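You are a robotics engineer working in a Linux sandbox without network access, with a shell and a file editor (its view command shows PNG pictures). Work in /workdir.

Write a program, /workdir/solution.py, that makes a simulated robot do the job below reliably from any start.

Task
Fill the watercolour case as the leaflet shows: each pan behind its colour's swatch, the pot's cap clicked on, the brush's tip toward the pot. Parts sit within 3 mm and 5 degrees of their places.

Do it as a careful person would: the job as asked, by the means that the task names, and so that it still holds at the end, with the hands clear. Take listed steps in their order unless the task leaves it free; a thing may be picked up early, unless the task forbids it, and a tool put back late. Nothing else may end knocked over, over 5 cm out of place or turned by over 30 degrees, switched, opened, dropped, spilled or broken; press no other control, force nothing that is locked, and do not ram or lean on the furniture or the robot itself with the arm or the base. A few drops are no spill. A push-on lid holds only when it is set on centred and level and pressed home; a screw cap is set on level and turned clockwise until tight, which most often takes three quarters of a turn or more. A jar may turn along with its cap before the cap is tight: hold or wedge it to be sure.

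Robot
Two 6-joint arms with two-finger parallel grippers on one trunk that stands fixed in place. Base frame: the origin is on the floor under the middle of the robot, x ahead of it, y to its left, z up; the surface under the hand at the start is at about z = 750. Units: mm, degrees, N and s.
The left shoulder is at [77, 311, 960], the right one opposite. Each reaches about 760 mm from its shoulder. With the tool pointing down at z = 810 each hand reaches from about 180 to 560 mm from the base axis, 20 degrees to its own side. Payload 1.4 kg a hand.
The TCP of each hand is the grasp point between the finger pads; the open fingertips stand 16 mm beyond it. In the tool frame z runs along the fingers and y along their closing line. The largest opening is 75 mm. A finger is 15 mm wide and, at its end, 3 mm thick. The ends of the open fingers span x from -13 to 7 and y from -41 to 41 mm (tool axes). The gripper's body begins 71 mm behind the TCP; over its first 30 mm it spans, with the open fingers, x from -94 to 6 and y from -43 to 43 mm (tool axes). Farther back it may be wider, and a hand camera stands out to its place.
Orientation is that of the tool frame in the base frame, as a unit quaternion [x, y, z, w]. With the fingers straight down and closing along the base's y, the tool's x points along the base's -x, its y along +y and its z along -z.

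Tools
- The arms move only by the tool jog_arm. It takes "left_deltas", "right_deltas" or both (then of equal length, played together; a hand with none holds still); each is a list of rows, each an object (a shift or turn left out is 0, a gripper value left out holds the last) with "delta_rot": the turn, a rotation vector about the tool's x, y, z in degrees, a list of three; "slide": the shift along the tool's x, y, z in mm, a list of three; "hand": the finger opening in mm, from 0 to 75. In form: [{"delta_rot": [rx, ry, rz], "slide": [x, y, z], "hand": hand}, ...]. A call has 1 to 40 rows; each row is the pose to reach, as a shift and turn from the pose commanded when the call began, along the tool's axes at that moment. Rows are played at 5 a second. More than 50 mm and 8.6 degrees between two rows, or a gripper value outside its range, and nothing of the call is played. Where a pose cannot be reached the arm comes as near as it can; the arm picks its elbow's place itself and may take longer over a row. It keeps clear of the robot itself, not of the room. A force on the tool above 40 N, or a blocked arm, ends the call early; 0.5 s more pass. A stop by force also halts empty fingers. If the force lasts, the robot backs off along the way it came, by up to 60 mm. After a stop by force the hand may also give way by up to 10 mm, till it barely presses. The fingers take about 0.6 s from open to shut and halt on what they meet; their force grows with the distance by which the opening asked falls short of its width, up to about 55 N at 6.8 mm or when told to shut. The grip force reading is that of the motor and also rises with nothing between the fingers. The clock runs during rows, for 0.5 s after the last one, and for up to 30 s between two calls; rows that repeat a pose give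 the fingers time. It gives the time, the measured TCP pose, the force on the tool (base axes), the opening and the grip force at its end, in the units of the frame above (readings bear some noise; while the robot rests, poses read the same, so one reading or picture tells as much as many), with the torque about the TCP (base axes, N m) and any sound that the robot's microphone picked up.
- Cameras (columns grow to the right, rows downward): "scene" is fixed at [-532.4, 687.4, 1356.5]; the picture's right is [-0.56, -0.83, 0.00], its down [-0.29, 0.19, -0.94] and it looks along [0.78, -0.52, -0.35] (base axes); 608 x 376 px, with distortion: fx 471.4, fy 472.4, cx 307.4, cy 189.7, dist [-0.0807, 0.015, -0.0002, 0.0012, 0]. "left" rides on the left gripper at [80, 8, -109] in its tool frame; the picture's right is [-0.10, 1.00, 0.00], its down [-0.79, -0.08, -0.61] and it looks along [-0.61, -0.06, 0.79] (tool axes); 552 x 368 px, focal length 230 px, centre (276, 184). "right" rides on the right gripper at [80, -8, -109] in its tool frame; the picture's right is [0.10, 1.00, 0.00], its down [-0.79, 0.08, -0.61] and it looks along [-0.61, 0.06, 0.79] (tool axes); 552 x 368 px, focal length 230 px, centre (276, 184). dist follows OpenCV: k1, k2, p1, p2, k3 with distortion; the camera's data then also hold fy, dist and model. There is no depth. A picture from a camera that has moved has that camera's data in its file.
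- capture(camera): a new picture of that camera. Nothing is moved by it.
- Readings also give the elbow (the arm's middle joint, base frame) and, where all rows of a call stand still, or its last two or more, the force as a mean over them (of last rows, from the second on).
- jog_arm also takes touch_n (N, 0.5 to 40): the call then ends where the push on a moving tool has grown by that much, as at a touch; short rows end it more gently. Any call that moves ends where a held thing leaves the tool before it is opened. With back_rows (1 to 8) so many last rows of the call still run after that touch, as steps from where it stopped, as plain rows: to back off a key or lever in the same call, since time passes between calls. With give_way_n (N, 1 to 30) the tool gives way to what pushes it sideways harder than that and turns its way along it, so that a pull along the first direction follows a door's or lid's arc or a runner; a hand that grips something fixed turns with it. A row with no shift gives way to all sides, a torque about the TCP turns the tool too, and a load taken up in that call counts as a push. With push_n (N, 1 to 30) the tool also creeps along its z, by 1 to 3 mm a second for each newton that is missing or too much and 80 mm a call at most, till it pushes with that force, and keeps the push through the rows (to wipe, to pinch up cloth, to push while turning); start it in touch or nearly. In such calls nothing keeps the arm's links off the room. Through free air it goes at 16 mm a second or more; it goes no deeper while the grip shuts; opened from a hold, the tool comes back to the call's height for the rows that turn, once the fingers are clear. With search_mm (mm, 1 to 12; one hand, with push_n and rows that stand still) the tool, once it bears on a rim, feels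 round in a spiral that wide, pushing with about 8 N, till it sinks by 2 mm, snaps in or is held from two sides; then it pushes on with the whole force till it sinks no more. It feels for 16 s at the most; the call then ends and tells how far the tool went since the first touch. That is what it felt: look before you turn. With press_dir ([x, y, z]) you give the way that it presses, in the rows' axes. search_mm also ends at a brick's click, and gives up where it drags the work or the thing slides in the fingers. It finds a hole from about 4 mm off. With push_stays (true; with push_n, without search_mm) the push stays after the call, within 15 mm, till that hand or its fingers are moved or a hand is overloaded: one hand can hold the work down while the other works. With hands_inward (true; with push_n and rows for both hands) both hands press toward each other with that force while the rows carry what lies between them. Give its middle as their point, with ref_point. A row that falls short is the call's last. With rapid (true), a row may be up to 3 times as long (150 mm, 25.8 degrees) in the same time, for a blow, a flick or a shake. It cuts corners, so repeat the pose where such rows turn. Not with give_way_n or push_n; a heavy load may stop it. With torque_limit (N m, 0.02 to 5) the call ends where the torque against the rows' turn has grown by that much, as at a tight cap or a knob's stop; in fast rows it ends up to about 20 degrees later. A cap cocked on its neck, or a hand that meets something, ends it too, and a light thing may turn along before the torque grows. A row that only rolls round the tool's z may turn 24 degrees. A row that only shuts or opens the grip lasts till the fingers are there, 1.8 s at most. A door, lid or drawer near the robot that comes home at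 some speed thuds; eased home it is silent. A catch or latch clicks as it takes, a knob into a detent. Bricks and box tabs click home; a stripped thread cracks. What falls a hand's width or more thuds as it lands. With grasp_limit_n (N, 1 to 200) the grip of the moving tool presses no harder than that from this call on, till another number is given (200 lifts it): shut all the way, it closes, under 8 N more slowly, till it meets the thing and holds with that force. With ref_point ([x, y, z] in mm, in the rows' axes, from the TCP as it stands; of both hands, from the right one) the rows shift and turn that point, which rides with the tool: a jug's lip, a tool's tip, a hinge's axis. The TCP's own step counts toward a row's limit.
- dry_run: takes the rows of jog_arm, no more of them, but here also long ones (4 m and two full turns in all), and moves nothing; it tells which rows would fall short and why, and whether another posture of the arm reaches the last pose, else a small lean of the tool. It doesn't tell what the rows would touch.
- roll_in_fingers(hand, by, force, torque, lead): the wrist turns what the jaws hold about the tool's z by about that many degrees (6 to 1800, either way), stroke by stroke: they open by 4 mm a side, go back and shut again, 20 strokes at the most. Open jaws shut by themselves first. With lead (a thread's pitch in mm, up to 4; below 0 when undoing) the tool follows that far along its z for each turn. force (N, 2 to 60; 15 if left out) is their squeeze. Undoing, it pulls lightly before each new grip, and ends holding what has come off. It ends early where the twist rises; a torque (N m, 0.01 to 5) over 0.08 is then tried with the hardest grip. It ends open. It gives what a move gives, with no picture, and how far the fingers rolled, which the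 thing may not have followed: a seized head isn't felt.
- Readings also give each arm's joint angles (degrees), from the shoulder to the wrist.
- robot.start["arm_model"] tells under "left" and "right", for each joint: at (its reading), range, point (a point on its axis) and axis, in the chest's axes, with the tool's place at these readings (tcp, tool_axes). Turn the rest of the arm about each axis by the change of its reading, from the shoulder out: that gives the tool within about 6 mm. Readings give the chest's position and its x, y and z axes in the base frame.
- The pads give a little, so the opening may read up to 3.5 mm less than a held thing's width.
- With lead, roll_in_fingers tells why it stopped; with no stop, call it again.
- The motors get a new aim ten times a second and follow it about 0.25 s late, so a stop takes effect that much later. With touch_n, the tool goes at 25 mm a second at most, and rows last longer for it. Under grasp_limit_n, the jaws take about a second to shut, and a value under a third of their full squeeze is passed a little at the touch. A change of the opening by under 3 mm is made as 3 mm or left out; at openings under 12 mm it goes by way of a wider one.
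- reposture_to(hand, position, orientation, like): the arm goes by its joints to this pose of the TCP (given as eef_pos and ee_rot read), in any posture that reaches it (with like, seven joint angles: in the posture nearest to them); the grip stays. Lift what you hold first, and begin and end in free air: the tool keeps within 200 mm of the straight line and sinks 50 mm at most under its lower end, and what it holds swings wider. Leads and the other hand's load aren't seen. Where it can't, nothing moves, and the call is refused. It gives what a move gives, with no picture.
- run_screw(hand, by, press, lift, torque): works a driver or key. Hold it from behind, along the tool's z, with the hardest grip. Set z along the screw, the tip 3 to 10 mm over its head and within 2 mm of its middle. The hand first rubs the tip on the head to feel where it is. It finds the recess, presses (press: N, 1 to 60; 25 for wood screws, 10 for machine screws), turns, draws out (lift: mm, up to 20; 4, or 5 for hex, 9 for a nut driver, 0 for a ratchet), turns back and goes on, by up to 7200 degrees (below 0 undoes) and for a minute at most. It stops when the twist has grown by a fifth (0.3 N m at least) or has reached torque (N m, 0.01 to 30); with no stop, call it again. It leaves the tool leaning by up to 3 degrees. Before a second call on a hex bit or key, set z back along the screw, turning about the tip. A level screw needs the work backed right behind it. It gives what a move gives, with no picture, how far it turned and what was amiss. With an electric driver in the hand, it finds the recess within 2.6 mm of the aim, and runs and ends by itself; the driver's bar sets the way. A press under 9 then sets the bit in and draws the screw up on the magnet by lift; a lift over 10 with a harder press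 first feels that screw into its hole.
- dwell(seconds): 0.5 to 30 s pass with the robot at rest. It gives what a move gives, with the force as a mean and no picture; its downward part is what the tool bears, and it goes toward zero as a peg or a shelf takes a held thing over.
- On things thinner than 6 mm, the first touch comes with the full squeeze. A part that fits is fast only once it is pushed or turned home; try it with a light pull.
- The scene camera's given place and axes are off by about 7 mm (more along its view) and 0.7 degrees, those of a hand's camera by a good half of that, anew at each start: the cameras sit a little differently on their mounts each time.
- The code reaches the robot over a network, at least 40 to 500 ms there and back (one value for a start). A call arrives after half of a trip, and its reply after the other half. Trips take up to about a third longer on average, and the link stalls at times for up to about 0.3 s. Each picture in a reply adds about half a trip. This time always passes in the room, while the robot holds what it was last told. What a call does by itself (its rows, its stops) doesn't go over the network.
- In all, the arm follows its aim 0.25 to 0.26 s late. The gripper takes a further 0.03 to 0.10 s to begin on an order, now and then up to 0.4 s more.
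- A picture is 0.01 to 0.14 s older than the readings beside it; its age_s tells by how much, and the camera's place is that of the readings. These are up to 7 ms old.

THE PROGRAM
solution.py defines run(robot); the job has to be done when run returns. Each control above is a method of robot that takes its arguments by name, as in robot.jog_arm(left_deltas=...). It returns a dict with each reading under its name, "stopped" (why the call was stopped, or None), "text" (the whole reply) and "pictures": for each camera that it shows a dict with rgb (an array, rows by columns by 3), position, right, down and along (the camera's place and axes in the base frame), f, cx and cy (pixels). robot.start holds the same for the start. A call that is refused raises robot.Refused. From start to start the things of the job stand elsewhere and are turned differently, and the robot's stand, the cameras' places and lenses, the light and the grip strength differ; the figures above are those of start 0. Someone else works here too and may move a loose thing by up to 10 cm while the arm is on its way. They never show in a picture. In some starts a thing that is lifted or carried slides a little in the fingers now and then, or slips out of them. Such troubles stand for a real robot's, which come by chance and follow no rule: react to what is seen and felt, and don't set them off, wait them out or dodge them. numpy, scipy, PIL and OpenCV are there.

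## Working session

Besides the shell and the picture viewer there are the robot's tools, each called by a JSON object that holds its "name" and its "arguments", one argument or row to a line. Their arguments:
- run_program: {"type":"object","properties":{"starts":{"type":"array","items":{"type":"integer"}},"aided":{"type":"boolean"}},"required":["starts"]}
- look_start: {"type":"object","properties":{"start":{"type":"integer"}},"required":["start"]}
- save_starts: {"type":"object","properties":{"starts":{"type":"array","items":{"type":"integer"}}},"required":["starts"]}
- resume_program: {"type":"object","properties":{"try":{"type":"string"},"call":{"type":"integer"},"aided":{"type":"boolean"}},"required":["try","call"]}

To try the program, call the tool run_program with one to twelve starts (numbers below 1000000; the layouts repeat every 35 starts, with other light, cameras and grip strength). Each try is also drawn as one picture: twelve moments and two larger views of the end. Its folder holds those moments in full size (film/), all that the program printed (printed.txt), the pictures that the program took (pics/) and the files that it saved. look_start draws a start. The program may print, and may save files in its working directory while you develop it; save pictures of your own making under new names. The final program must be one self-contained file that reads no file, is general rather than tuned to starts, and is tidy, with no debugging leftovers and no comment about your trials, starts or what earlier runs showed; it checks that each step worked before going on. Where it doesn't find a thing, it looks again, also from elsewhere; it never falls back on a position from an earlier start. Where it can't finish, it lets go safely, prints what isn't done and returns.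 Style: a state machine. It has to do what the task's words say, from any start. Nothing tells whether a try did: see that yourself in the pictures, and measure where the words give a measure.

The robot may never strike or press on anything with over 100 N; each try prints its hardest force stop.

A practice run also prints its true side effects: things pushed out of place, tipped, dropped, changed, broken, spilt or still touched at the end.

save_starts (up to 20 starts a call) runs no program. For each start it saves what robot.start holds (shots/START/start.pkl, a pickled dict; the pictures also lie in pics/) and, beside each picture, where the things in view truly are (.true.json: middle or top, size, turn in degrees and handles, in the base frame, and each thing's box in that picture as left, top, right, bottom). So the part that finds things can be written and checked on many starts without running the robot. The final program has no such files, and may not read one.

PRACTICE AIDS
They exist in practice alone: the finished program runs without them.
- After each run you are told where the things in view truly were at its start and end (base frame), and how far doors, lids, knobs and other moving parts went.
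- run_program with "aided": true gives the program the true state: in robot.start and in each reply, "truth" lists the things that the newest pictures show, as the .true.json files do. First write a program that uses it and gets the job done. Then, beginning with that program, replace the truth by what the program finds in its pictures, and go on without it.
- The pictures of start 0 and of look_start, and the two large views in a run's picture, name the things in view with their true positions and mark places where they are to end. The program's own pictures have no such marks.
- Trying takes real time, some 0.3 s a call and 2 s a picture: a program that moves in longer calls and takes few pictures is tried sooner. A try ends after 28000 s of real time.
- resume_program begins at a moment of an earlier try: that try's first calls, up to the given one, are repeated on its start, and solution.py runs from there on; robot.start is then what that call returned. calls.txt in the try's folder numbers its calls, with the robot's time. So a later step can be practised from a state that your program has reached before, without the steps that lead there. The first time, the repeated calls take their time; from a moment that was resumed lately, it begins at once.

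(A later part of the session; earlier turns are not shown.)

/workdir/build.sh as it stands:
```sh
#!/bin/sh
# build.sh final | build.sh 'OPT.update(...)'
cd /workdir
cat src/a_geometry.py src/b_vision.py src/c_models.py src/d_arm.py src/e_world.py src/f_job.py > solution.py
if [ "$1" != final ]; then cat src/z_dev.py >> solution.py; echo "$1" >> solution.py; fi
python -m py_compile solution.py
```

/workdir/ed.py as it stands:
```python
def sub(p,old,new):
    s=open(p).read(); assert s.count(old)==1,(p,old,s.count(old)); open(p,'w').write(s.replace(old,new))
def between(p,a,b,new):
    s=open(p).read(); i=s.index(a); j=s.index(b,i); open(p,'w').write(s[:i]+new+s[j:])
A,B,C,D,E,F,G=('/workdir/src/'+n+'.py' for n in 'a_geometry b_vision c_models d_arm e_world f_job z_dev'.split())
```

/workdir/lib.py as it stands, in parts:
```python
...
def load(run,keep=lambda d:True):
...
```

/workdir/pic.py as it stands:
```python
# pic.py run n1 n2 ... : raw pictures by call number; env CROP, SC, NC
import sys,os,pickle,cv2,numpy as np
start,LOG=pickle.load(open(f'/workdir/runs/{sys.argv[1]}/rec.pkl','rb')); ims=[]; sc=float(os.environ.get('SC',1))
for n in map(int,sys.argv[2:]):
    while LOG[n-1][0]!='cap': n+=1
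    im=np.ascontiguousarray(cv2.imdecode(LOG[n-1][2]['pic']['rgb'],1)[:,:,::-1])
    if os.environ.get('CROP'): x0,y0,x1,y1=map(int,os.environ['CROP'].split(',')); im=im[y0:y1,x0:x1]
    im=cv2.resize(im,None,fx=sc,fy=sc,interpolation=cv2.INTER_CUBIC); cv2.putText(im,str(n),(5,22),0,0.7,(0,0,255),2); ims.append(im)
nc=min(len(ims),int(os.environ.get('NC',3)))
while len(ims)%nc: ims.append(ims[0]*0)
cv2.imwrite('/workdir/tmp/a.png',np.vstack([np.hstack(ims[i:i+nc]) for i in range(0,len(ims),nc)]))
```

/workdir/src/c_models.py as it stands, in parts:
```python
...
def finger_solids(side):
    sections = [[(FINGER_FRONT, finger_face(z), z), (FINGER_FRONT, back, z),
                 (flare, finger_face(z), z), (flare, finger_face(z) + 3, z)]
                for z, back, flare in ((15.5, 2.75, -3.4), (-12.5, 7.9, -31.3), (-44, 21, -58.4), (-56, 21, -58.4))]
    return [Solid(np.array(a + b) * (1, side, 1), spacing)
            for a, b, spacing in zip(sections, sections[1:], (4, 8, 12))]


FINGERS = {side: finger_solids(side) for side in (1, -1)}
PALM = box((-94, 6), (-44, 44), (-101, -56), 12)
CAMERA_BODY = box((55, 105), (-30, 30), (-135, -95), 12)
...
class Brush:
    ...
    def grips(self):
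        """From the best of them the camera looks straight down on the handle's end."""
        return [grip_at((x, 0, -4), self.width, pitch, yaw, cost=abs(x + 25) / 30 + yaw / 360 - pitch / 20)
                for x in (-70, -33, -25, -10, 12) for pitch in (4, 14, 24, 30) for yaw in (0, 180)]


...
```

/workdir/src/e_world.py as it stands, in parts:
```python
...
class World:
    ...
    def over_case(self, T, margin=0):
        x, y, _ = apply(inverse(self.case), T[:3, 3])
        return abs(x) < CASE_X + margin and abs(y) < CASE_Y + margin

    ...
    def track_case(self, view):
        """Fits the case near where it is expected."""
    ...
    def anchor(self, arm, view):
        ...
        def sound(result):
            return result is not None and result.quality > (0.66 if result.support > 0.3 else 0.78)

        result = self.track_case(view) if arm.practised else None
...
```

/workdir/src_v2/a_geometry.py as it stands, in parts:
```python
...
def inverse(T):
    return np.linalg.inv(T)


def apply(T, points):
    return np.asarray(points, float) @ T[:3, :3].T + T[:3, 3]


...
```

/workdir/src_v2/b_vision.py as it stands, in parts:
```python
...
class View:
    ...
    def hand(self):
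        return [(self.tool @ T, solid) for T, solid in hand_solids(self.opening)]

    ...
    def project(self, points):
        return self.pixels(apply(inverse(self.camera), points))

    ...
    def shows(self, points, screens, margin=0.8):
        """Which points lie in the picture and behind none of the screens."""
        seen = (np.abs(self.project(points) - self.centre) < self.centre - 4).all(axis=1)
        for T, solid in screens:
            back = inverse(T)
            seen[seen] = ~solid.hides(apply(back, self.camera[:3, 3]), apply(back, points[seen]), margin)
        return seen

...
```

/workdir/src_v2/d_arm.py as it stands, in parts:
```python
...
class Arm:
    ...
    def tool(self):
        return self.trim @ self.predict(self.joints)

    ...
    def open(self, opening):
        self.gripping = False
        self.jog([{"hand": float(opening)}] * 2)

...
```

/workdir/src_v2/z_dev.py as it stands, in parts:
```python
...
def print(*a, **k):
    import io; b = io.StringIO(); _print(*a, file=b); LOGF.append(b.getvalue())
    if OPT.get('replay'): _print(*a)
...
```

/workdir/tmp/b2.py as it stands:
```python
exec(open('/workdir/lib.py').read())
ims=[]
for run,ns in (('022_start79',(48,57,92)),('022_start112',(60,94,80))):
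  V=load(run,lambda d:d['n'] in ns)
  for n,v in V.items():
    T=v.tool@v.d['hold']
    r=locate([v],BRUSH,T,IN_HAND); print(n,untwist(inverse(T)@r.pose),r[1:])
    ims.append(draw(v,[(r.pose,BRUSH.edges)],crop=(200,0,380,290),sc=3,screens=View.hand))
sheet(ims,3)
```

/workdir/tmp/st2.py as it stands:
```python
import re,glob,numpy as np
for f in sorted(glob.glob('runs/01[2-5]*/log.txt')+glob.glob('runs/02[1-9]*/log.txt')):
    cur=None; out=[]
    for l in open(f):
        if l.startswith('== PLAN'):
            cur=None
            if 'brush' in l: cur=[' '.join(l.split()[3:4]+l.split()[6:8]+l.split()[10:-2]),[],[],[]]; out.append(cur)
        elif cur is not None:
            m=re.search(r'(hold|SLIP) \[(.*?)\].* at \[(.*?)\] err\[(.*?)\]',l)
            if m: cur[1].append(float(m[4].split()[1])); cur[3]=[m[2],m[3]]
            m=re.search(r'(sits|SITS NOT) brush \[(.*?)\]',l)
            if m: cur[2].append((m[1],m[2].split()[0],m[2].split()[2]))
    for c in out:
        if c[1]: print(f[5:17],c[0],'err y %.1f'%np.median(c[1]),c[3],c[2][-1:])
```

View /workdir/tmp/a.png

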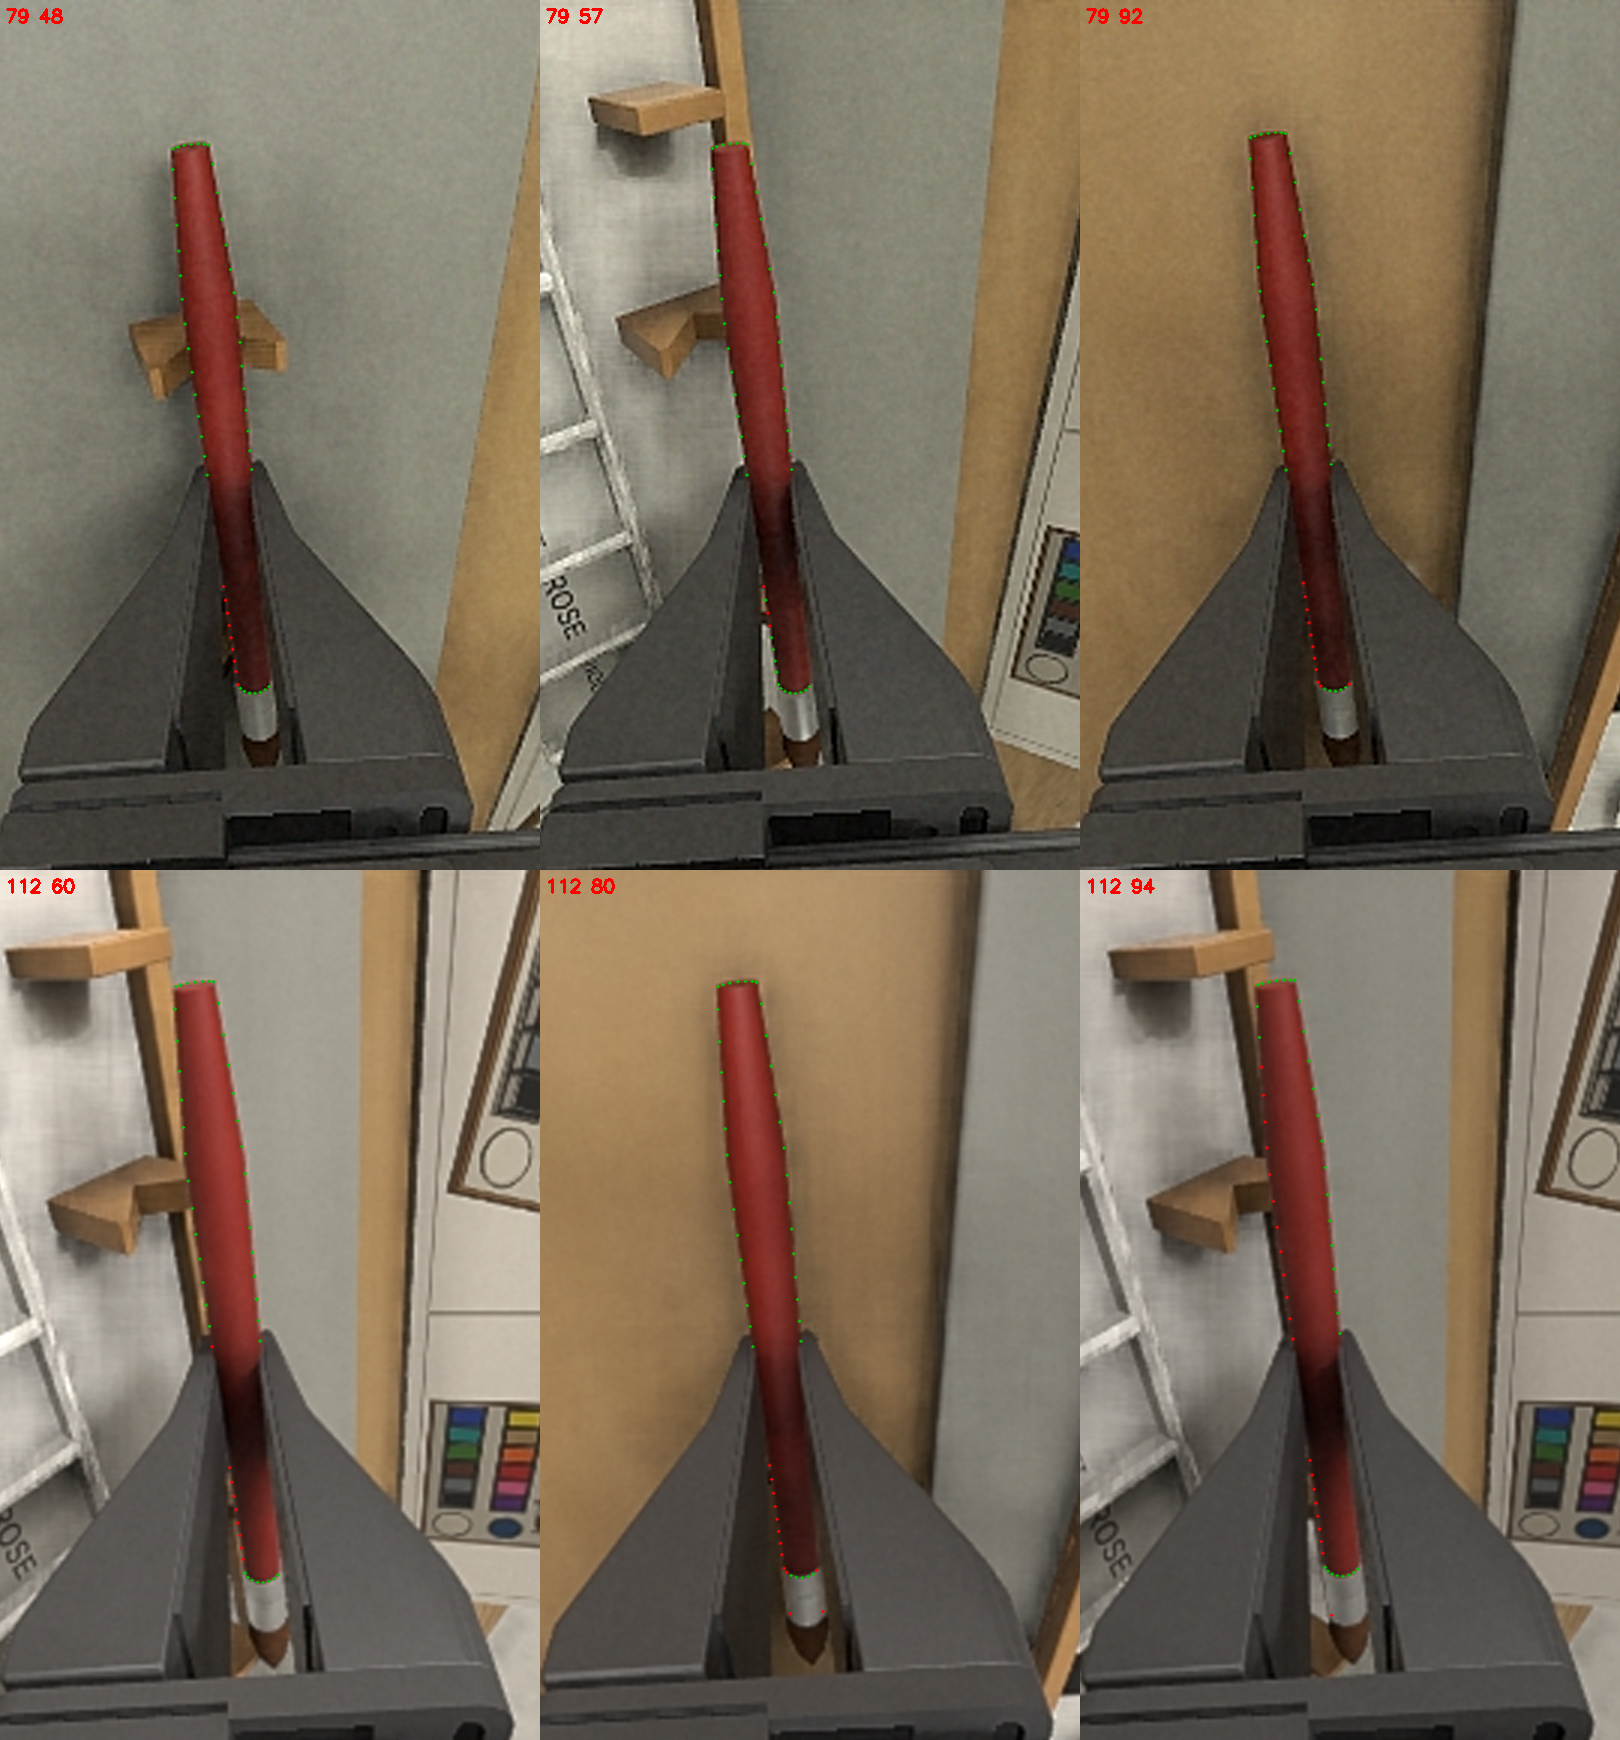

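```bash
cd /workdir && cat > tmp/b3.py <<'E'
exec(open('/workdir/lib.py').read())
for run,ns in (('022_start79',(57,)),('022_start112',(60,)),('022_start31',(51,)),('022_start17',(51,))):
  V=load(run,lambda d:d['n'] in ns)
  for n,v in V.items():
    T=v.tool@v.d['hold']
    P=apply(T,[(63,0,5),(70,0,6),(80,0,4),(90,0,1)]); print(run,v.project(P).round().tolist(),'palm edge',[v.project(apply(v.tool,[(6,0,z)])).round() for z in (-56,-60,-62,-71)])
    print([v.shows(P,[s]).astype(int).tolist() for s in v.hand()])
    c=v.rgb[225:290,int(v.project(P)[-1,0])-0].astype(int).sum(1)//3; print(c.tolist())
E
OMP_NUM_THREADS=1 python tmp/b3.py; python tmp/st2.py | grep ^022
```

```text
022_start79 [[287.0, 245.0], [287.0, 250.0], [288.0, 254.0], [288.0, 257.0]] palm edge [array([[277., 241.]]), array([[277., 249.]]), array([[277., 254.]]), array([[278., 274.]])]
[[1, 1, 1, 1], [1, 1, 1, 1], [1, 1, 1, 1], [1, 1, 1, 1], [1, 1, 1, 1], [1, 1, 1, 1], [0, 0, 0, 0]]
[53, 50, 53, 46, 38, 89, 110, 111, 114, 121, 125, 127, 131, 145, 145, 150, 157, 160, 170, 181, 200, 174, 31, 42, 43, 43, 43, 44, 41, 38, 55, 69, 66, 68, 67, 69, 68, 65, 67, 70, 69, 67, 50, 54, 55, 58, 74, 1, 9, 7, 6, 10, 10, 12, 12, 7, 8, 46, 37, 31, 46, 51, 32, 15, 74]
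022_start112 [[289.0, 253.0], [290.0, 259.0], [290.0, 263.0], [291.0, 266.0]] palm edge [array([[280., 252.]]), array([[280., 261.]]), array([[280., 266.]]), array([[281., 291.]])]
[[1, 1, 1, 1], [1, 1, 1, 1], [1, 1, 1, 1], [1, 1, 1, 1], [1, 1, 1, 1], [1, 1, 1, 1], [0, 0, 0, 0]]
[71, 71, 73, 74, 75, 75, 74, 75, 73, 73, 68, 93, 157, 150, 142, 143, 139, 138, 134, 130, 141, 141, 144, 142, 141, 139, 138, 137, 112, 59, 50, 53, 55, 55, 54, 54, 49, 45, 49, 40, 64, 120, 135, 108, 84, 88, 88, 87, 87, 87, 87, 88, 89, 89, 88, 89, 92, 66, 56, 58, 60, 61, 31, 30, 30]
022_start31 [[283.0, 250.0], [283.0, 255.0], [284.0, 259.0], [285.0, 262.0]] palm edge [array([[269., 245.]]), array([[268., 253.]]), array([[268., 258.]]), array([[268., 279.]])]
[[1, 1, 1, 1], [1, 1, 1, 1], [1, 1, 1, 1], [1, 1, 1, 1], [1, 1, 1, 1], [1, 1, 1, 1], [0, 0, 0, 0]]
[50, 52, 45, 45, 46, 42, 39, 53, 93, 120, 121, 117, 115, 112, 113, 112, 118, 120, 124, 121, 123, 125, 128, 133, 132, 77, 34, 31, 31, 38, 39, 37, 49, 66, 69, 70, 75, 76, 69, 71, 72, 72, 73, 73, 71, 64, 59, 60, 57, 41, 25, 27, 26, 26, 25, 23, 20, 21, 28, 43, 55, 54, 61, 74, 71]
022_start106 left pitch 4 -25.0 48.0 48.0 err y -2.3 ['-1.4 0.4 0.7', '1.4 -1.4 6.0 -1.1 0.1 -0.2'] [('sits', '-2.0', '0.0')]
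022_start112 left pitch 4 -25.0 0.0 48.0 err y -1.1 ['-1.9 2.7 2.7', '-1.4 0.4 2.8 -0.2 -0.3 0.4'] [('sits', '-1.6', '0.1')]
022_start78/ left pitch 4 -25.0 0.0 32.0 err y -0.2 ['-1.4 1.4 -0.2', '-0.8 -0.7 11.7 -0.6 0.3 -0.2'] []
022_start78/ left pitch 4 -25.0 0.0 32.0 err y 0.2 ['1.3 -0.1 -0.1', '0.6 -0.4 13.4 -0.4 -0.1 -0.1'] []
022_start78/ left pitch 4 -25.0 0.0 32.0 err y 0.1 ['-0.1 2.1 1.3', '0.6 1.8 20.8 -1.3 -0.1 -0.1'] []
022_start78/ left pitch 4 -25.0 0.0 32.0 err y 0.1 ['-0.5 0.5 -0.6', '1.2 -0.9 3.9 -0.3 0.3 0.1'] [('sits', '0.5', '0.0')]
022_start79/ left pitch 4 -25.0 0.0 40.0 err y 0.0 ['0.8 -0.3 0.0', '0.4 3.5 18.7 0.1 0.3 0.5'] []
022_start79/ left pitch 4 -25.0 0.0 40.0 err y -0.3 ['-2.0 -0.1 -0.4', '-0.1 2.2 18.8 -0.5 0.5 0.3'] []
022_start79/ left pitch 4 -25.0 0.0 40.0 err y 0.2 ['-1.8 -0.4 -0.1', '0.1 2.7 19.5 -1.0 0.7 0.3'] []
022_start79/ left pitch 4 -25.0 0.0 40.0 err y 0.4 ['-1.0 -0.2 -0.3', '-1.7 3.0 14.1 -0.8 0.5 0.2'] []
```

```bash
cd /workdir && python - <<'E'
from ed import *
sub(C,'(-56, 21, -58.4))]','(-62, 21, -58.4))]')
sub(C,'(-101, -56), 12)','(-101, -62), 12)')
sub(C,'cost=abs(x + 25) / 30 +','cost=abs(x + 19) / 30 +')
sub(C,'for x in (-70, -33, -25, -10, 12)','for x in (-70, -33, -19, -5, 12)')
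sub(C,'From the best of them the camera looks straight down on the handle\'s end.','With the best of them the camera sees both ends of the brush.')
sub(E,'''            return result is not None and result.quality > (0.66 if result.support > 0.3 else 0.78)
''','''            glimpsed = result and result.support < 0.3 and not self.over_case(inverse(result.pose) @ view.tool)
            return result and result.quality > (0.78 if glimpsed else 0.66)
''')
E
grep -n "over_case" src/*.py
```

```text
src/e_world.py:102:    def over_case(self, T, margin=0):
src/e_world.py:185:            glimpsed = result and result.support < 0.3 and not self.over_case(inverse(result.pose) @ view.tool)
src/e_world.py:221:            return view.hand() + [(self.case, solid) for solid in CASE_FITTINGS if self.over_case(guess)]
src/e_world.py:227:        if self.over_case(free.pose, 5):
src/e_world.py:238:                 if distance(outline, view.camera) < 380 and (anywhere or not self.over_case(outline))
```

```bash
cd /workdir && python - <<'E'
from ed import *
between(E,'        def sound(result):','        result = self.track_case(view) if','''        def sound(result):
            return result and result.quality > (0.78 if beside and result.support < 0.3 else 0.66)

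        beside = self.case is None or not self.over_case(view.tool, 15)
''')
E
sed -n 180,205p src/e_world.py; OMP_NUM_THREADS=1 python tmp/b2.py; ./build.sh "OPT.update(only=['brush'])"
```

```text
        return max(results, key=lambda result: result.quality)

    def anchor(self, arm, view):
        """Corrects the view's and the arm's pose by the case; tells whether enough of it shows."""
        def sound(result):
            return result and result.quality > (0.78 if beside and result.support < 0.3 else 0.66)

        beside = self.case is None or not self.over_case(view.tool, 15)
        result = self.track_case(view) if arm.practised else None
        if not sound(result):
            result = self.seek_case(view)
            if not sound(result) or result.support < 0.2:
                return False
            if self.case is None:
                self.case = self.ground = levelled(result.pose)
            elif arm.practised and (np.abs(gap(self.case, result.pose))[[0, 1, 5]] > (8, 8, 2.5)).any():
                if result.quality < 0.78 or result.support < 0.3:
                    return False
                self.shift_case(levelled(result.pose, self.height(0)))
        elif result.support < (0.04 if self.held else 0.1):
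            return False
        view.tool = self.case @ inverse(result.pose) @ view.tool
        arm.sighted(view.tool, exact=result.support > 0.3)
        return True

    def shift_case(self, case):
48 [-0.62 -0.06  0.05 -0.   -0.74  0.2 ] (np.float64(0.7903225806451613), np.float64(0.5157894736842106), np.float64(0.5544752858148397))
57 [ 0.03 -0.14  0.34  0.   -0.71 -0.07] (np.float64(0.9344262295081968), np.float64(0.6), np.float64(0.5733330325338623))
92 [ 0.2  -0.03  0.35  0.   -0.59 -0.21] (np.float64(0.7833333333333333), np.float64(0.49473684210526314), np.float64(0.4873043325859187))
60 [ 0.03 -0.03 -0.1  -0.   -0.08 -0.01] (np.float64(0.8484848484848485), np.float64(0.5894736842105263), np.float64(0.6044782799527602))
80 [-0.12 -0.06  0.09  0.   -0.4  -0.15] (np.float64(0.7681159420289855), np.float64(0.5578947368421052), np.float64(0.5416526214112858))
94 [ 0.04  0.06 -0.1   0.   -0.06  0.02] (np.float64(0.7205882352941176), np.float64(0.5157894736842106), np.float64(0.5113845900895231))
```

{"name": "run_program", "arguments": {
  "starts": [106,112,78,79],
  "aided": true
}}

```text
start 106: the program ran to its end; ended at 288 s after 108 calls; force stops 0; side effects: none; picture: runs/023_start106/film.png
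truly, at the start (base frame, mm): yellow paint pan middle [570.0, -195.0, 769.0], turned -93.0 degrees; beige paint pan middle [490.0, 262.0, 769.0], turned -89.0 degrees; orange paint pan middle [493.0, -348.0, 769.0], turned 13.0 degrees; red paint pan middle [570.0, 329.0, 769.0], turned -83.0 degrees; pink paint pan middle [490.0, 195.0, 769.0], turned -100.0 degrees; purple paint pan middle [570.0, -262.0, 769.0], turned -82.0 degrees; blue paint pan middle [570.0, 262.0, 769.0], turned -94.0 degrees; teal paint pan middle [570.0, -329.0, 769.0], turned -92.0 degrees; green paint pan middle [490.0, -195.0, 769.0], turned -88.0 degrees; brown paint pan middle [570.0, 195.0, 769.0], turned -84.0 degrees; grey paint pan middle [490.0, -262.0, 769.0], turned -98.0 degrees; black paint pan middle [490.0, 329.0, 769.0], turned -99.0 degrees; water pot middle [660.0, -215.0, 782.0], turned -90.0 degrees; mop brush middle [670.0, 257.0, 778.0], turned 54.0 degrees; pot cap middle [660.0, -300.0, 767.0], turned -90.0 degrees; blue t-shirt middle [442.0, 791.0, 760.0], its own corners (two of the hem, then the upper outer ends) [[242.0, 942.0, 752.0], [265.0, 630.0, 752.0], [555.0, 579.0, 754.0], [539.0, 964.0, 751.0]], the middle of its top edge [550.0, 791.0, 752.0], 56% lying open
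truly, at the end (base frame, mm): yellow paint pan middle [570.0, -195.0, 769.0], turned -93.0 degrees; beige paint pan middle [490.0, 262.0, 769.0], turned -89.0 degrees; orange paint pan middle [493.0, -348.0, 769.0], turned 13.0 degrees; red paint pan middle [570.0, 329.0, 769.0], turned -83.0 degrees; pink paint pan middle [490.0, 195.0, 769.0], turned -100.0 degrees; purple paint pan middle [570.0, -262.0, 769.0], turned -82.0 degrees; blue paint pan middle [570.0, 262.0, 769.0], turned -94.0 degrees; teal paint pan middle [570.0, -329.0, 769.0], turned -92.0 degrees; green paint pan middle [490.0, -195.0, 769.0], turned -88.0 degrees; brown paint pan middle [570.0, 195.0, 769.0], turned -84.0 degrees; grey paint pan middle [490.0, -262.0, 769.0], turned -98.0 degrees; black paint pan middle [490.0, 329.0, 769.0], turned -99.0 degrees; water pot middle [660.0, -215.0, 782.0], turned -90.0 degrees; mop brush middle [640.0, -9.0, 786.0], turned 180.0 degrees; pot cap middle [660.0, -300.0, 767.0], turned -90.0 degrees
Not done: yellow pan, beige pan, orange pan, red pan, pink pan, purple pan, blue pan, teal pan, green pan, brown pan, grey pan, black pan, water pot, calls 108 pics 41 cpu 56 troubles 0

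start 112: the program ran to its end; ended at 209 s after 81 calls; force stops 0; side effects: none; picture: runs/023_start112/film.png
truly, at the start (base frame, mm): yellow paint pan middle [520.0, -245.0, 769.0], turned -93.0 degrees; beige paint pan middle [440.0, 212.0, 769.0], turned -89.0 degrees; orange paint pan middle [440.0, -379.0, 769.0], turned -87.0 degrees; red paint pan middle [510.0, 286.0, 769.0], turned -51.0 degrees; pink paint pan middle [423.0, 136.0, 769.0], turned 69.0 degrees; purple paint pan middle [520.0, -312.0, 769.0], turned -82.0 degrees; blue paint pan middle [520.0, 212.0, 769.0], turned -94.0 degrees; teal paint pan middle [500.0, -396.0, 769.0], turned 92.0 degrees; green paint pan middle [440.0, -245.0, 769.0], turned -88.0 degrees; brown paint pan middle [520.0, 145.0, 769.0], turned -84.0 degrees; grey paint pan middle [440.0, -312.0, 769.0], turned -98.0 degrees; black paint pan middle [440.0, 279.0, 769.0], turned -99.0 degrees; water pot middle [610.0, -265.0, 782.0], turned -90.0 degrees; mop brush middle [620.0, 207.0, 778.0], turned 54.0 degrees; pot cap middle [610.0, -350.0, 767.0], turned -90.0 degrees; blue t-shirt middle [392.0, 741.0, 760.0], its own corners (two of the hem, then the upper outer ends) [[192.0, 892.0, 752.0], [215.0, 580.0, 752.0], [504.0, 529.0, 754.0], [489.0, 914.0, 751.0]], the middle of its top edge [500.0, 742.0, 752.0], 56% lying open
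truly, at the end (base frame, mm): yellow paint pan middle [520.0, -245.0, 769.0], turned -93.0 degrees; beige paint pan middle [440.0, 212.0, 769.0], turned -89.0 degrees; orange paint pan middle [440.0, -379.0, 769.0], turned -87.0 degrees; red paint pan middle [510.0, 286.0, 769.0], turned -51.0 degrees; pink paint pan middle [423.0, 136.0, 769.0], turned 69.0 degrees; purple paint pan middle [520.0, -312.0, 769.0], turned -82.0 degrees; blue paint pan middle [520.0, 212.0, 769.0], turned -94.0 degrees; teal paint pan middle [500.0, -396.0, 769.0], turned 92.0 degrees; green paint pan middle [440.0, -245.0, 769.0], turned -88.0 degrees; brown paint pan middle [520.0, 145.0, 769.0], turned -84.0 degrees; grey paint pan middle [440.0, -312.0, 769.0], turned -98.0 degrees; black paint pan middle [440.0, 279.0, 769.0], turned -99.0 degrees; water pot middle [610.0, -265.0, 782.0], turned -90.0 degrees; mop brush middle [590.0, -56.0, 786.0], turned 180.0 degrees; pot cap middle [610.0, -350.0, 767.0], turned -90.0 degrees; blue t-shirt middle [392.0, 741.0, 760.0], its own corners (two of the hem, then the upper outer ends) [[192.0, 892.0, 752.0], [215.0, 580.0, 752.0], [504.0, 529.0, 754.0], [489.0, 914.0, 751.0]], the middle of its top edge [500.0, 742.0, 752.0], 56% lying open
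Not done: yellow pan, beige pan, orange pan, red pan, pink pan, purple pan, blue pan, teal pan, green pan, brown pan, grey pan, black pan, water pot, calls 81 pics 33 cpu 36 troubles 0

start 78: the program ran to its end; ended at 175 s after 70 calls; force stops 0; side effects: none; picture: runs/023_start78/film.png
truly, at the start (base frame, mm): yellow paint pan middle [520.0, -195.0, 769.0], turned -93.0 degrees; beige paint pan middle [450.0, 246.0, 769.0], turned -163.0 degrees; orange paint pan middle [440.0, -329.0, 769.0], turned -87.0 degrees; red paint pan middle [520.0, 329.0, 769.0], turned -83.0 degrees; pink paint pan middle [432.0, 185.0, 769.0], turned 75.0 degrees; purple paint pan middle [504.0, -269.0, 769.0], turned -37.0 degrees; blue paint pan middle [520.0, 262.0, 769.0], turned -94.0 degrees; teal paint pan middle [520.0, -329.0, 769.0], turned -92.0 degrees; green paint pan middle [440.0, -195.0, 769.0], turned -88.0 degrees; brown paint pan middle [503.0, 191.0, 769.0], turned 179.0 degrees; grey paint pan middle [440.0, -262.0, 769.0], turned -98.0 degrees; black paint pan middle [440.0, 329.0, 769.0], turned -99.0 degrees; water pot middle [610.0, -215.0, 782.0], turned -90.0 degrees; mop brush middle [620.0, 257.0, 778.0], turned 54.0 degrees; pot cap middle [610.0, -300.0, 767.0], turned -90.0 degrees; watercolour case middle [520.0, 0.0, 775.0], turned -90.0 degrees
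truly, at the end (base frame, mm): yellow paint pan middle [520.0, -195.0, 769.0], turned -93.0 degrees; beige paint pan middle [450.0, 246.0, 769.0], turned -163.0 degrees; orange paint pan middle [440.0, -329.0, 769.0], turned -87.0 degrees; red paint pan middle [520.0, 329.0, 769.0], turned -83.0 degrees; pink paint pan middle [432.0, 185.0, 769.0], turned 75.0 degrees; purple paint pan middle [504.0, -269.0, 769.0], turned -37.0 degrees; blue paint pan middle [520.0, 262.0, 769.0], turned -94.0 degrees; teal paint pan middle [520.0, -329.0, 769.0], turned -92.0 degrees; green paint pan middle [440.0, -195.0, 769.0], turned -88.0 degrees; brown paint pan middle [503.0, 191.0, 769.0], turned 179.0 degrees; grey paint pan middle [440.0, -262.0, 769.0], turned -98.0 degrees; black paint pan middle [440.0, 329.0, 769.0], turned -99.0 degrees; water pot middle [610.0, -215.0, 782.0], turned -90.0 degrees; mop brush middle [590.0, -7.0, 786.0], turned 180.0 degrees; pot cap middle [610.0, -300.0, 767.0], turned -90.0 degrees; blue t-shirt middle [392.0, 791.0, 760.0], its own corners (two of the hem, then the upper outer ends) [[192.0, 942.0, 752.0], [215.0, 630.0, 752.0], [504.0, 579.0, 754.0], [489.0, 964.0, 751.0]], the middle of its top edge [500.0, 792.0, 752.0], 56% lying open
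Not done: yellow pan, beige pan, orange pan, red pan, pink pan, purple pan, blue pan, teal pan, green pan, brown pan, grey pan, black pan, water pot, calls 70 pics 29 cpu 31 troubles 0

start 79: the program ran to its end; ended at 201 s after 82 calls; force stops 0; side effects: none; picture: runs/023_start79/film.png
truly, at the start (base frame, mm): yellow paint pan middle [520.0, -195.0, 769.0], turned -93.0 degrees; beige paint pan middle [440.0, 262.0, 769.0], turned -89.0 degrees; orange paint pan middle [440.0, -329.0, 769.0], turned -87.0 degrees; red paint pan middle [520.0, 329.0, 769.0], turned -83.0 degrees; pink paint pan middle [440.0, 195.0, 769.0], turned -100.0 degrees; purple paint pan middle [520.0, -262.0, 769.0], turned -82.0 degrees; blue paint pan middle [520.0, 262.0, 769.0], turned -94.0 degrees; teal paint pan middle [520.0, -329.0, 769.0], turned -92.0 degrees; green paint pan middle [440.0, -195.0, 769.0], turned -88.0 degrees; brown paint pan middle [500.0, 211.0, 769.0], turned 93.0 degrees; grey paint pan middle [421.0, -247.0, 769.0], turned -65.0 degrees; black paint pan middle [440.0, 349.0, 769.0], turned 156.0 degrees; water pot middle [610.0, -215.0, 782.0], turned -90.0 degrees; mop brush middle [620.0, 257.0, 778.0], turned 54.0 degrees; pot cap middle [610.0, -300.0, 767.0], turned -90.0 degrees; blue t-shirt middle [392.0, 791.0, 760.0], its own corners (two of the hem, then the upper outer ends) [[192.0, 942.0, 752.0], [215.0, 630.0, 752.0], [505.0, 579.0, 754.0], [489.0, 964.0, 751.0]], the middle of its top edge [500.0, 791.0, 752.0], 56% lying open
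truly, at the end (base frame, mm): yellow paint pan middle [520.0, -195.0, 769.0], turned -93.0 degrees; beige paint pan middle [440.0, 262.0, 769.0], turned -89.0 degrees; orange paint pan middle [440.0, -329.0, 769.0], turned -87.0 degrees; red paint pan middle [520.0, 329.0, 769.0], turned -83.0 degrees; pink paint pan middle [440.0, 195.0, 769.0], turned -100.0 degrees; purple paint pan middle [520.0, -262.0, 769.0], turned -82.0 degrees; blue paint pan middle [520.0, 262.0, 769.0], turned -94.0 degrees; teal paint pan middle [520.0, -329.0, 769.0], turned -92.0 degrees; green paint pan middle [440.0, -195.0, 769.0], turned -88.0 degrees; brown paint pan middle [500.0, 211.0, 769.0], turned 93.0 degrees; grey paint pan middle [421.0, -247.0, 769.0], turned -65.0 degrees; black paint pan middle [440.0, 349.0, 769.0], turned 156.0 degrees; water pot middle [610.0, -215.0, 782.0], turned -90.0 degrees; mop brush middle [590.0, -7.0, 786.0], turned 0.0 degrees; pot cap middle [610.0, -300.0, 767.0], turned -90.0 degrees
Not done: yellow pan, beige pan, orange pan, red pan, pink pan, purple pan, blue pan, teal pan, green pan, brown pan, grey pan, black pan, water pot, calls 82 pics 34 cpu 37 troubles 0
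```

```bash
cd /workdir && for s in 106 112 79 78; do awk '/PLAN brush/{p=1} p' runs/023_start$s/log.txt | cut -c1-165 | grep -v "reloc\|^Not"; done
```

```text
== PLAN brush left cost 1.4 pitch 4 open 24  -19.0 24.0 48.0 cpu 12.0
== PICK brush #39 t 87.7
   #48 none q0.00 s0.00 hold [-2.0 -3.0 0.0] q0.64/0.42 w 8.6 
== PUT brush #49 t 126.0
   #51 A2.5 q0.92 s0.17 hold [-1.9 -2.9 0.1] q0.66/0.38 at [1.1 -0.7 19.3 0.1 -0.2 -0.2] 
   #53 A0.3 q0.92 s0.14 hold [-1.9 -3.0 0.1] q0.49/0.40 at [-1.0 0.5 13.0 0.1 -0.3 -0.3] 
   #55 A0.2 q0.86 s0.13 hold [-1.9 -2.9 0.2] q0.61/0.41 at [0.6 -0.4 13.7 -0.2 -0.6 -0.2] 
   #57 A0.3 q0.79 s0.09 hold [-2.1 -3.1 0.3] q0.67/0.40 at [0.4 1.1 1.7 -0.5 0.1 0.0] 
== CHECK brush #60 t 149.4
   #65 A2.5 q0.94 s0.38 SITS NOT brush [-0.3 3.0 5.5 0.0 5.1 -8.6] q0.81/0.57 seated 0.56 askew 0.12 err[-2.0 -0.2 1.5] TILT96
   #67 A2.6 q1.00 s0.44 SITS NOT brush [-0.9 4.7 4.2 0.0 5.4 -8.3] q0.07/0.04 seated 0.60 askew 0.06 err[-0.3 0.4 0.2] TILT96
== PLAN brush left cost 1.8 pitch 4 open 24  -19.0 48.0 48.0 cpu 14.5
== PICK brush #67 t 170.5
   #82 A0.3 q0.96 s0.12 hold [0.0 -1.0 0.0] q0.55/0.39 w 8.6 err[0.1 -0.4 -1.2] TILT96
== PUT brush #83 t 221.4
   #85 A2.4 q0.96 s0.19 hold [0.0 -0.7 -0.4] q0.74/0.43 at [1.5 2.2 22.1 0.0 -0.2 0.2] err[1.6 -0.4 -0.9] TILT91
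   #87 A0.7 q0.87 s0.12 hold [0.1 -0.9 -0.3] q0.51/0.39 at [0.1 0.8 13.5 -0.2 -0.2 0.0] err[1.1 -0.7 -1.5] TILT91
   #89 A0.4 q0.85 s0.12 hold [0.0 -0.9 -0.3] q0.49/0.41 at [0.1 0.4 12.5 -0.4 -0.3 0.0] err[1.1 -1.1 -1.5] TILT91
   #91 A0.2 q0.86 s0.10 hold [-0.1 -1.0 0.0] q0.62/0.38 at [-0.3 -1.9 0.6 -0.9 -0.3 -0.3] err[0.7 -1.3 -1.4] TILT91
== CHECK brush #94 t 242.1
   #99 A0.8 q0.98 s0.37 sits brush [0.1 0.5 0.0 0.0 0.0 -0.2] q0.75/0.44 seated 0.61 askew 0.63 err[0.5 0.4 0.0] TILT90
== REVIEW brush #99 t 258.4
   #101 A0.8 q0.97 s0.63
   #106 A1.5 q0.96 s0.61
== FINISH brush #106 t 278.1
calls 108 pics 41 cpu 56 troubles 0
== PLAN brush left cost 1.4 pitch 4 open 24  -19.0 24.0 48.0 cpu 13.2
== PICK brush #39 t 86.2
   #48 none q0.00 s0.00 hold [-3.1 -1.8 0.1] q0.75/0.48 w 8.8 
== PUT brush #49 t 124.8
   #51 A2.4 q0.91 s0.17 hold [-3.0 -1.8 0.2] q0.75/0.51 at [0.1 2.4 21.8 0.1 -0.3 -0.7] 
   #53 A2.7 q0.82 s0.12 hold [-3.0 -1.8 0.2] q0.66/0.45 at [1.5 1.5 11.8 -0.5 -0.4 0.3] 
   #55 A2.1 q0.84 s0.11 hold [-3.0 -1.8 0.2] q0.63/0.44 at [1.3 -1.3 10.2 -1.5 0.2 0.3] 
   #57 A0.9 q0.92 s0.11 hold [-3.0 -1.8 0.2] q0.58/0.44 at [-0.7 0.1 8.7 -0.9 0.2 0.3] 
   #59 A0.7 q0.88 s0.12 hold [-3.0 -1.8 0.2] q0.66/0.45 at [0.0 -1.0 11.2 -1.0 0.2 0.3] 
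   #61 A0.1 q0.84 s0.13 hold [-3.0 -1.8 0.2] q0.74/0.50 at [0.4 -0.2 15.3 -0.5 0.4 0.3] 
   #63 A1.2 q0.87 s0.10 hold [-3.0 -1.8 0.2] q0.72/0.49 at [0.5 0.9 1.2 -0.2 0.2 0.4] 
== CHECK brush #66 t 157.9
   #71 A1.5 q0.93 s0.38 SITS NOT brush [-2.1 -1.3 1.9 0.0 -1.4 -1.5] q0.93/0.63 seated 0.62 askew 0.56 err[-1.3 -0.4 1.9] TILT90
   #73 A2.7 q0.93 s0.30 sits brush [-3.0 0.2 0.1 0.0 -0.1 -0.2] q0.91/0.57 seated 0.59 askew 0.57 err[0.2 0.5 0.1] TILT90
== REVIEW brush #73 t 179.3
   #75 A1.3 q0.97 s0.67
   #79 A0.8 q0.98 s0.63
== FINISH brush #79 t 199.0
calls 81 pics 33 cpu 36 troubles 0
== PLAN brush left cost 1.1 pitch 4 open 24  -19.0 16.0 40.0 cpu 13.5
== PICK brush #39 t 81.9
   #52 A1.4 q0.90 s0.07 hold [0.4 -0.3 0.3] q0.74/0.48 w 8.8 
== PUT brush #53 t 124.3
   #55 A5.8 q0.75 s0.22 hold [0.6 -0.3 0.3] q0.82/0.48 at [-2.6 0.7 16.7 -0.4 0.2 -0.7] 
   #57 A1.0 q0.83 s0.21 hold [0.6 -0.2 0.4] q0.77/0.46 at [1.4 0.9 13.3 -0.2 0.1 0.1] 
   #59 A0.9 q0.84 s0.21 hold [0.5 -0.2 0.3] q0.77/0.48 at [0.5 1.2 13.0 -0.2 0.3 0.0] 
   #61 A1.2 q0.81 s0.20 hold [0.5 -0.2 0.3] q0.77/0.52 at [-0.1 1.9 12.3 -0.1 0.1 0.1] 
   #63 A1.3 q0.84 s0.22 hold [0.6 -0.3 0.3] q0.82/0.50 at [-0.1 1.1 11.7 -0.4 0.6 0.1] 
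   #65 A0.5 q0.83 s0.21 hold [0.5 -0.3 0.3] q0.79/0.47 at [0.0 -0.2 12.7 -0.5 0.3 0.1] 
   #67 A1.2 q0.72 s0.17 hold [0.4 -0.2 0.3] q0.71/0.43 at [-1.5 0.8 -0.2 0.0 0.1 0.2] 
== CHECK brush #70 t 158.4
   #75 A3.3 q0.91 s0.33 sits brush [-2.0 0.6 0.0 0.0 0.0 -0.2] q0.76/0.45 seated 0.52 askew 0.45 err[0.6 0.5 0.0] TILT90
== REVIEW brush #75 t 173.6
   #77 A2.0 q0.97 s0.63
   #81 A0.3 q0.94 s0.62
== FINISH brush #81 t 191.6
calls 82 pics 34 cpu 37 troubles 0
== PLAN brush left cost 1.0 pitch 4 open 24  -19.0 16.0 32.0 cpu 13.0
== PICK brush #38 t 77.4
   #47 none q0.83 s0.04 hold [0.5 -1.0 -0.3] q0.72/0.48 w 8.8 
== PUT brush #48 t 113.7
   #50 A4.1 q0.83 s0.23 hold [0.5 -0.9 -0.2] q0.85/0.60 at [-3.3 -1.0 19.6 -0.3 0.2 -0.3] 
   #52 A1.3 q0.84 s0.21 hold [0.6 -1.0 -0.2] q0.83/0.58 at [1.5 -0.7 14.7 -0.3 0.0 0.2] 
   #54 A1.3 q0.82 s0.22 hold [0.6 -1.0 -0.2] q0.82/0.54 at [0.3 -0.2 11.4 -0.4 0.4 0.1] 
   #56 A0.6 q0.77 s0.19 hold [0.3 -1.1 0.5] q0.77/0.46 at [-0.2 1.1 -1.0 -0.9 -0.2 -0.1] 
== CHECK brush #59 t 134.7
   #64 A1.3 q0.96 s0.35 sits brush [-1.8 0.6 0.0 0.0 0.0 -0.3] q0.87/0.51 seated 0.50 askew 0.51 err[0.6 0.3 0.0] TILT90
== REVIEW brush #64 t 149.7
   #66 A1.8 q0.98 s0.67
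   #69 A0.2 q0.97 s0.59
== FINISH brush #69 t 166.3
calls 70 pics 29 cpu 31 troubles 0
```

```bash
cd /workdir && SC=1.5 NC=2 python pic.py 023_start106 55 57 65 67; python - <<'E'
import pickle
s,L=pickle.load(open('/workdir/runs/023_start106/rec.pkl','rb'))
for n in range(55,68):
    l=L[n-1]; t=[x for x in (l[2].get('truth') or []) if 'brush' in x['name']]
    print(n,l[0],l[2].get('left_eef_pos'),l[2].get('left_grip_width'),l[2].get('left_force'),t and (t[0]['centre'],t[0]['tilt'],t[0]['foot_top_z']))
E
```

```text
55 cap None None None ([641.0, -9.0, 800.0], 90, [791.0, 809.0])
56 jog [635.3, 12.7, 794.6] 8.6 [-2.7, 2.4, 1.2] ([641.0, -7.0, 787.0], 91, [778.0, 797.0])
57 cap None None None ([641.0, -7.0, 787.0], 91, [778.0, 797.0])
58 jog [635.3, 12.6, 794.6] 15.8 [-1.8, 0.9, 1.0] ([640.0, -7.0, 786.0], 90, [777.0, 795.0])
59 jog [634.5, 11.6, 810.7] 15.8 [2.3, -1.2, -1.5] ([645.0, -8.0, 790.0], 96, [772.0, 808.0])
60 jog [619.1, 13.3, 824.4] 49.7 [3.2, -2.8, -0.5] ([645.0, -8.0, 790.0], 96, [772.0, 808.0])
61 jog [358.3, 396.3, 928.5] 49.7 [-1.2, -0.9, -0.9] ([645.0, -8.0, 790.0], 96, [772.0, 808.0])
62 jog [302.1, 399.3, 942.6] 49.7 [1.3, 1.4, -0.3] ([645.0, -8.0, 790.0], 96, [772.0, 808.0])
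63 jog [302.0, 399.3, 942.6] 49.7 [2.3, 1.1, 0.2] ([645.0, -8.0, 790.0], 96, [772.0, 808.0])
64 jog [302.0, 399.3, 942.6] 49.7 [1.0, -0.1, 0.7] ([645.0, -8.0, 790.0], 96, [772.0, 808.0])
65 cap None None None ([645.0, -8.0, 790.0], 96, [772.0, 808.0])
66 jog [301.9, 399.2, 942.6] 49.7 [1.1, 1.7, -0.3] ([645.0, -8.0, 790.0], 96, [772.0, 808.0])
67 cap None None None ([645.0, -8.0, 790.0], 96, [772.0, 808.0])
```

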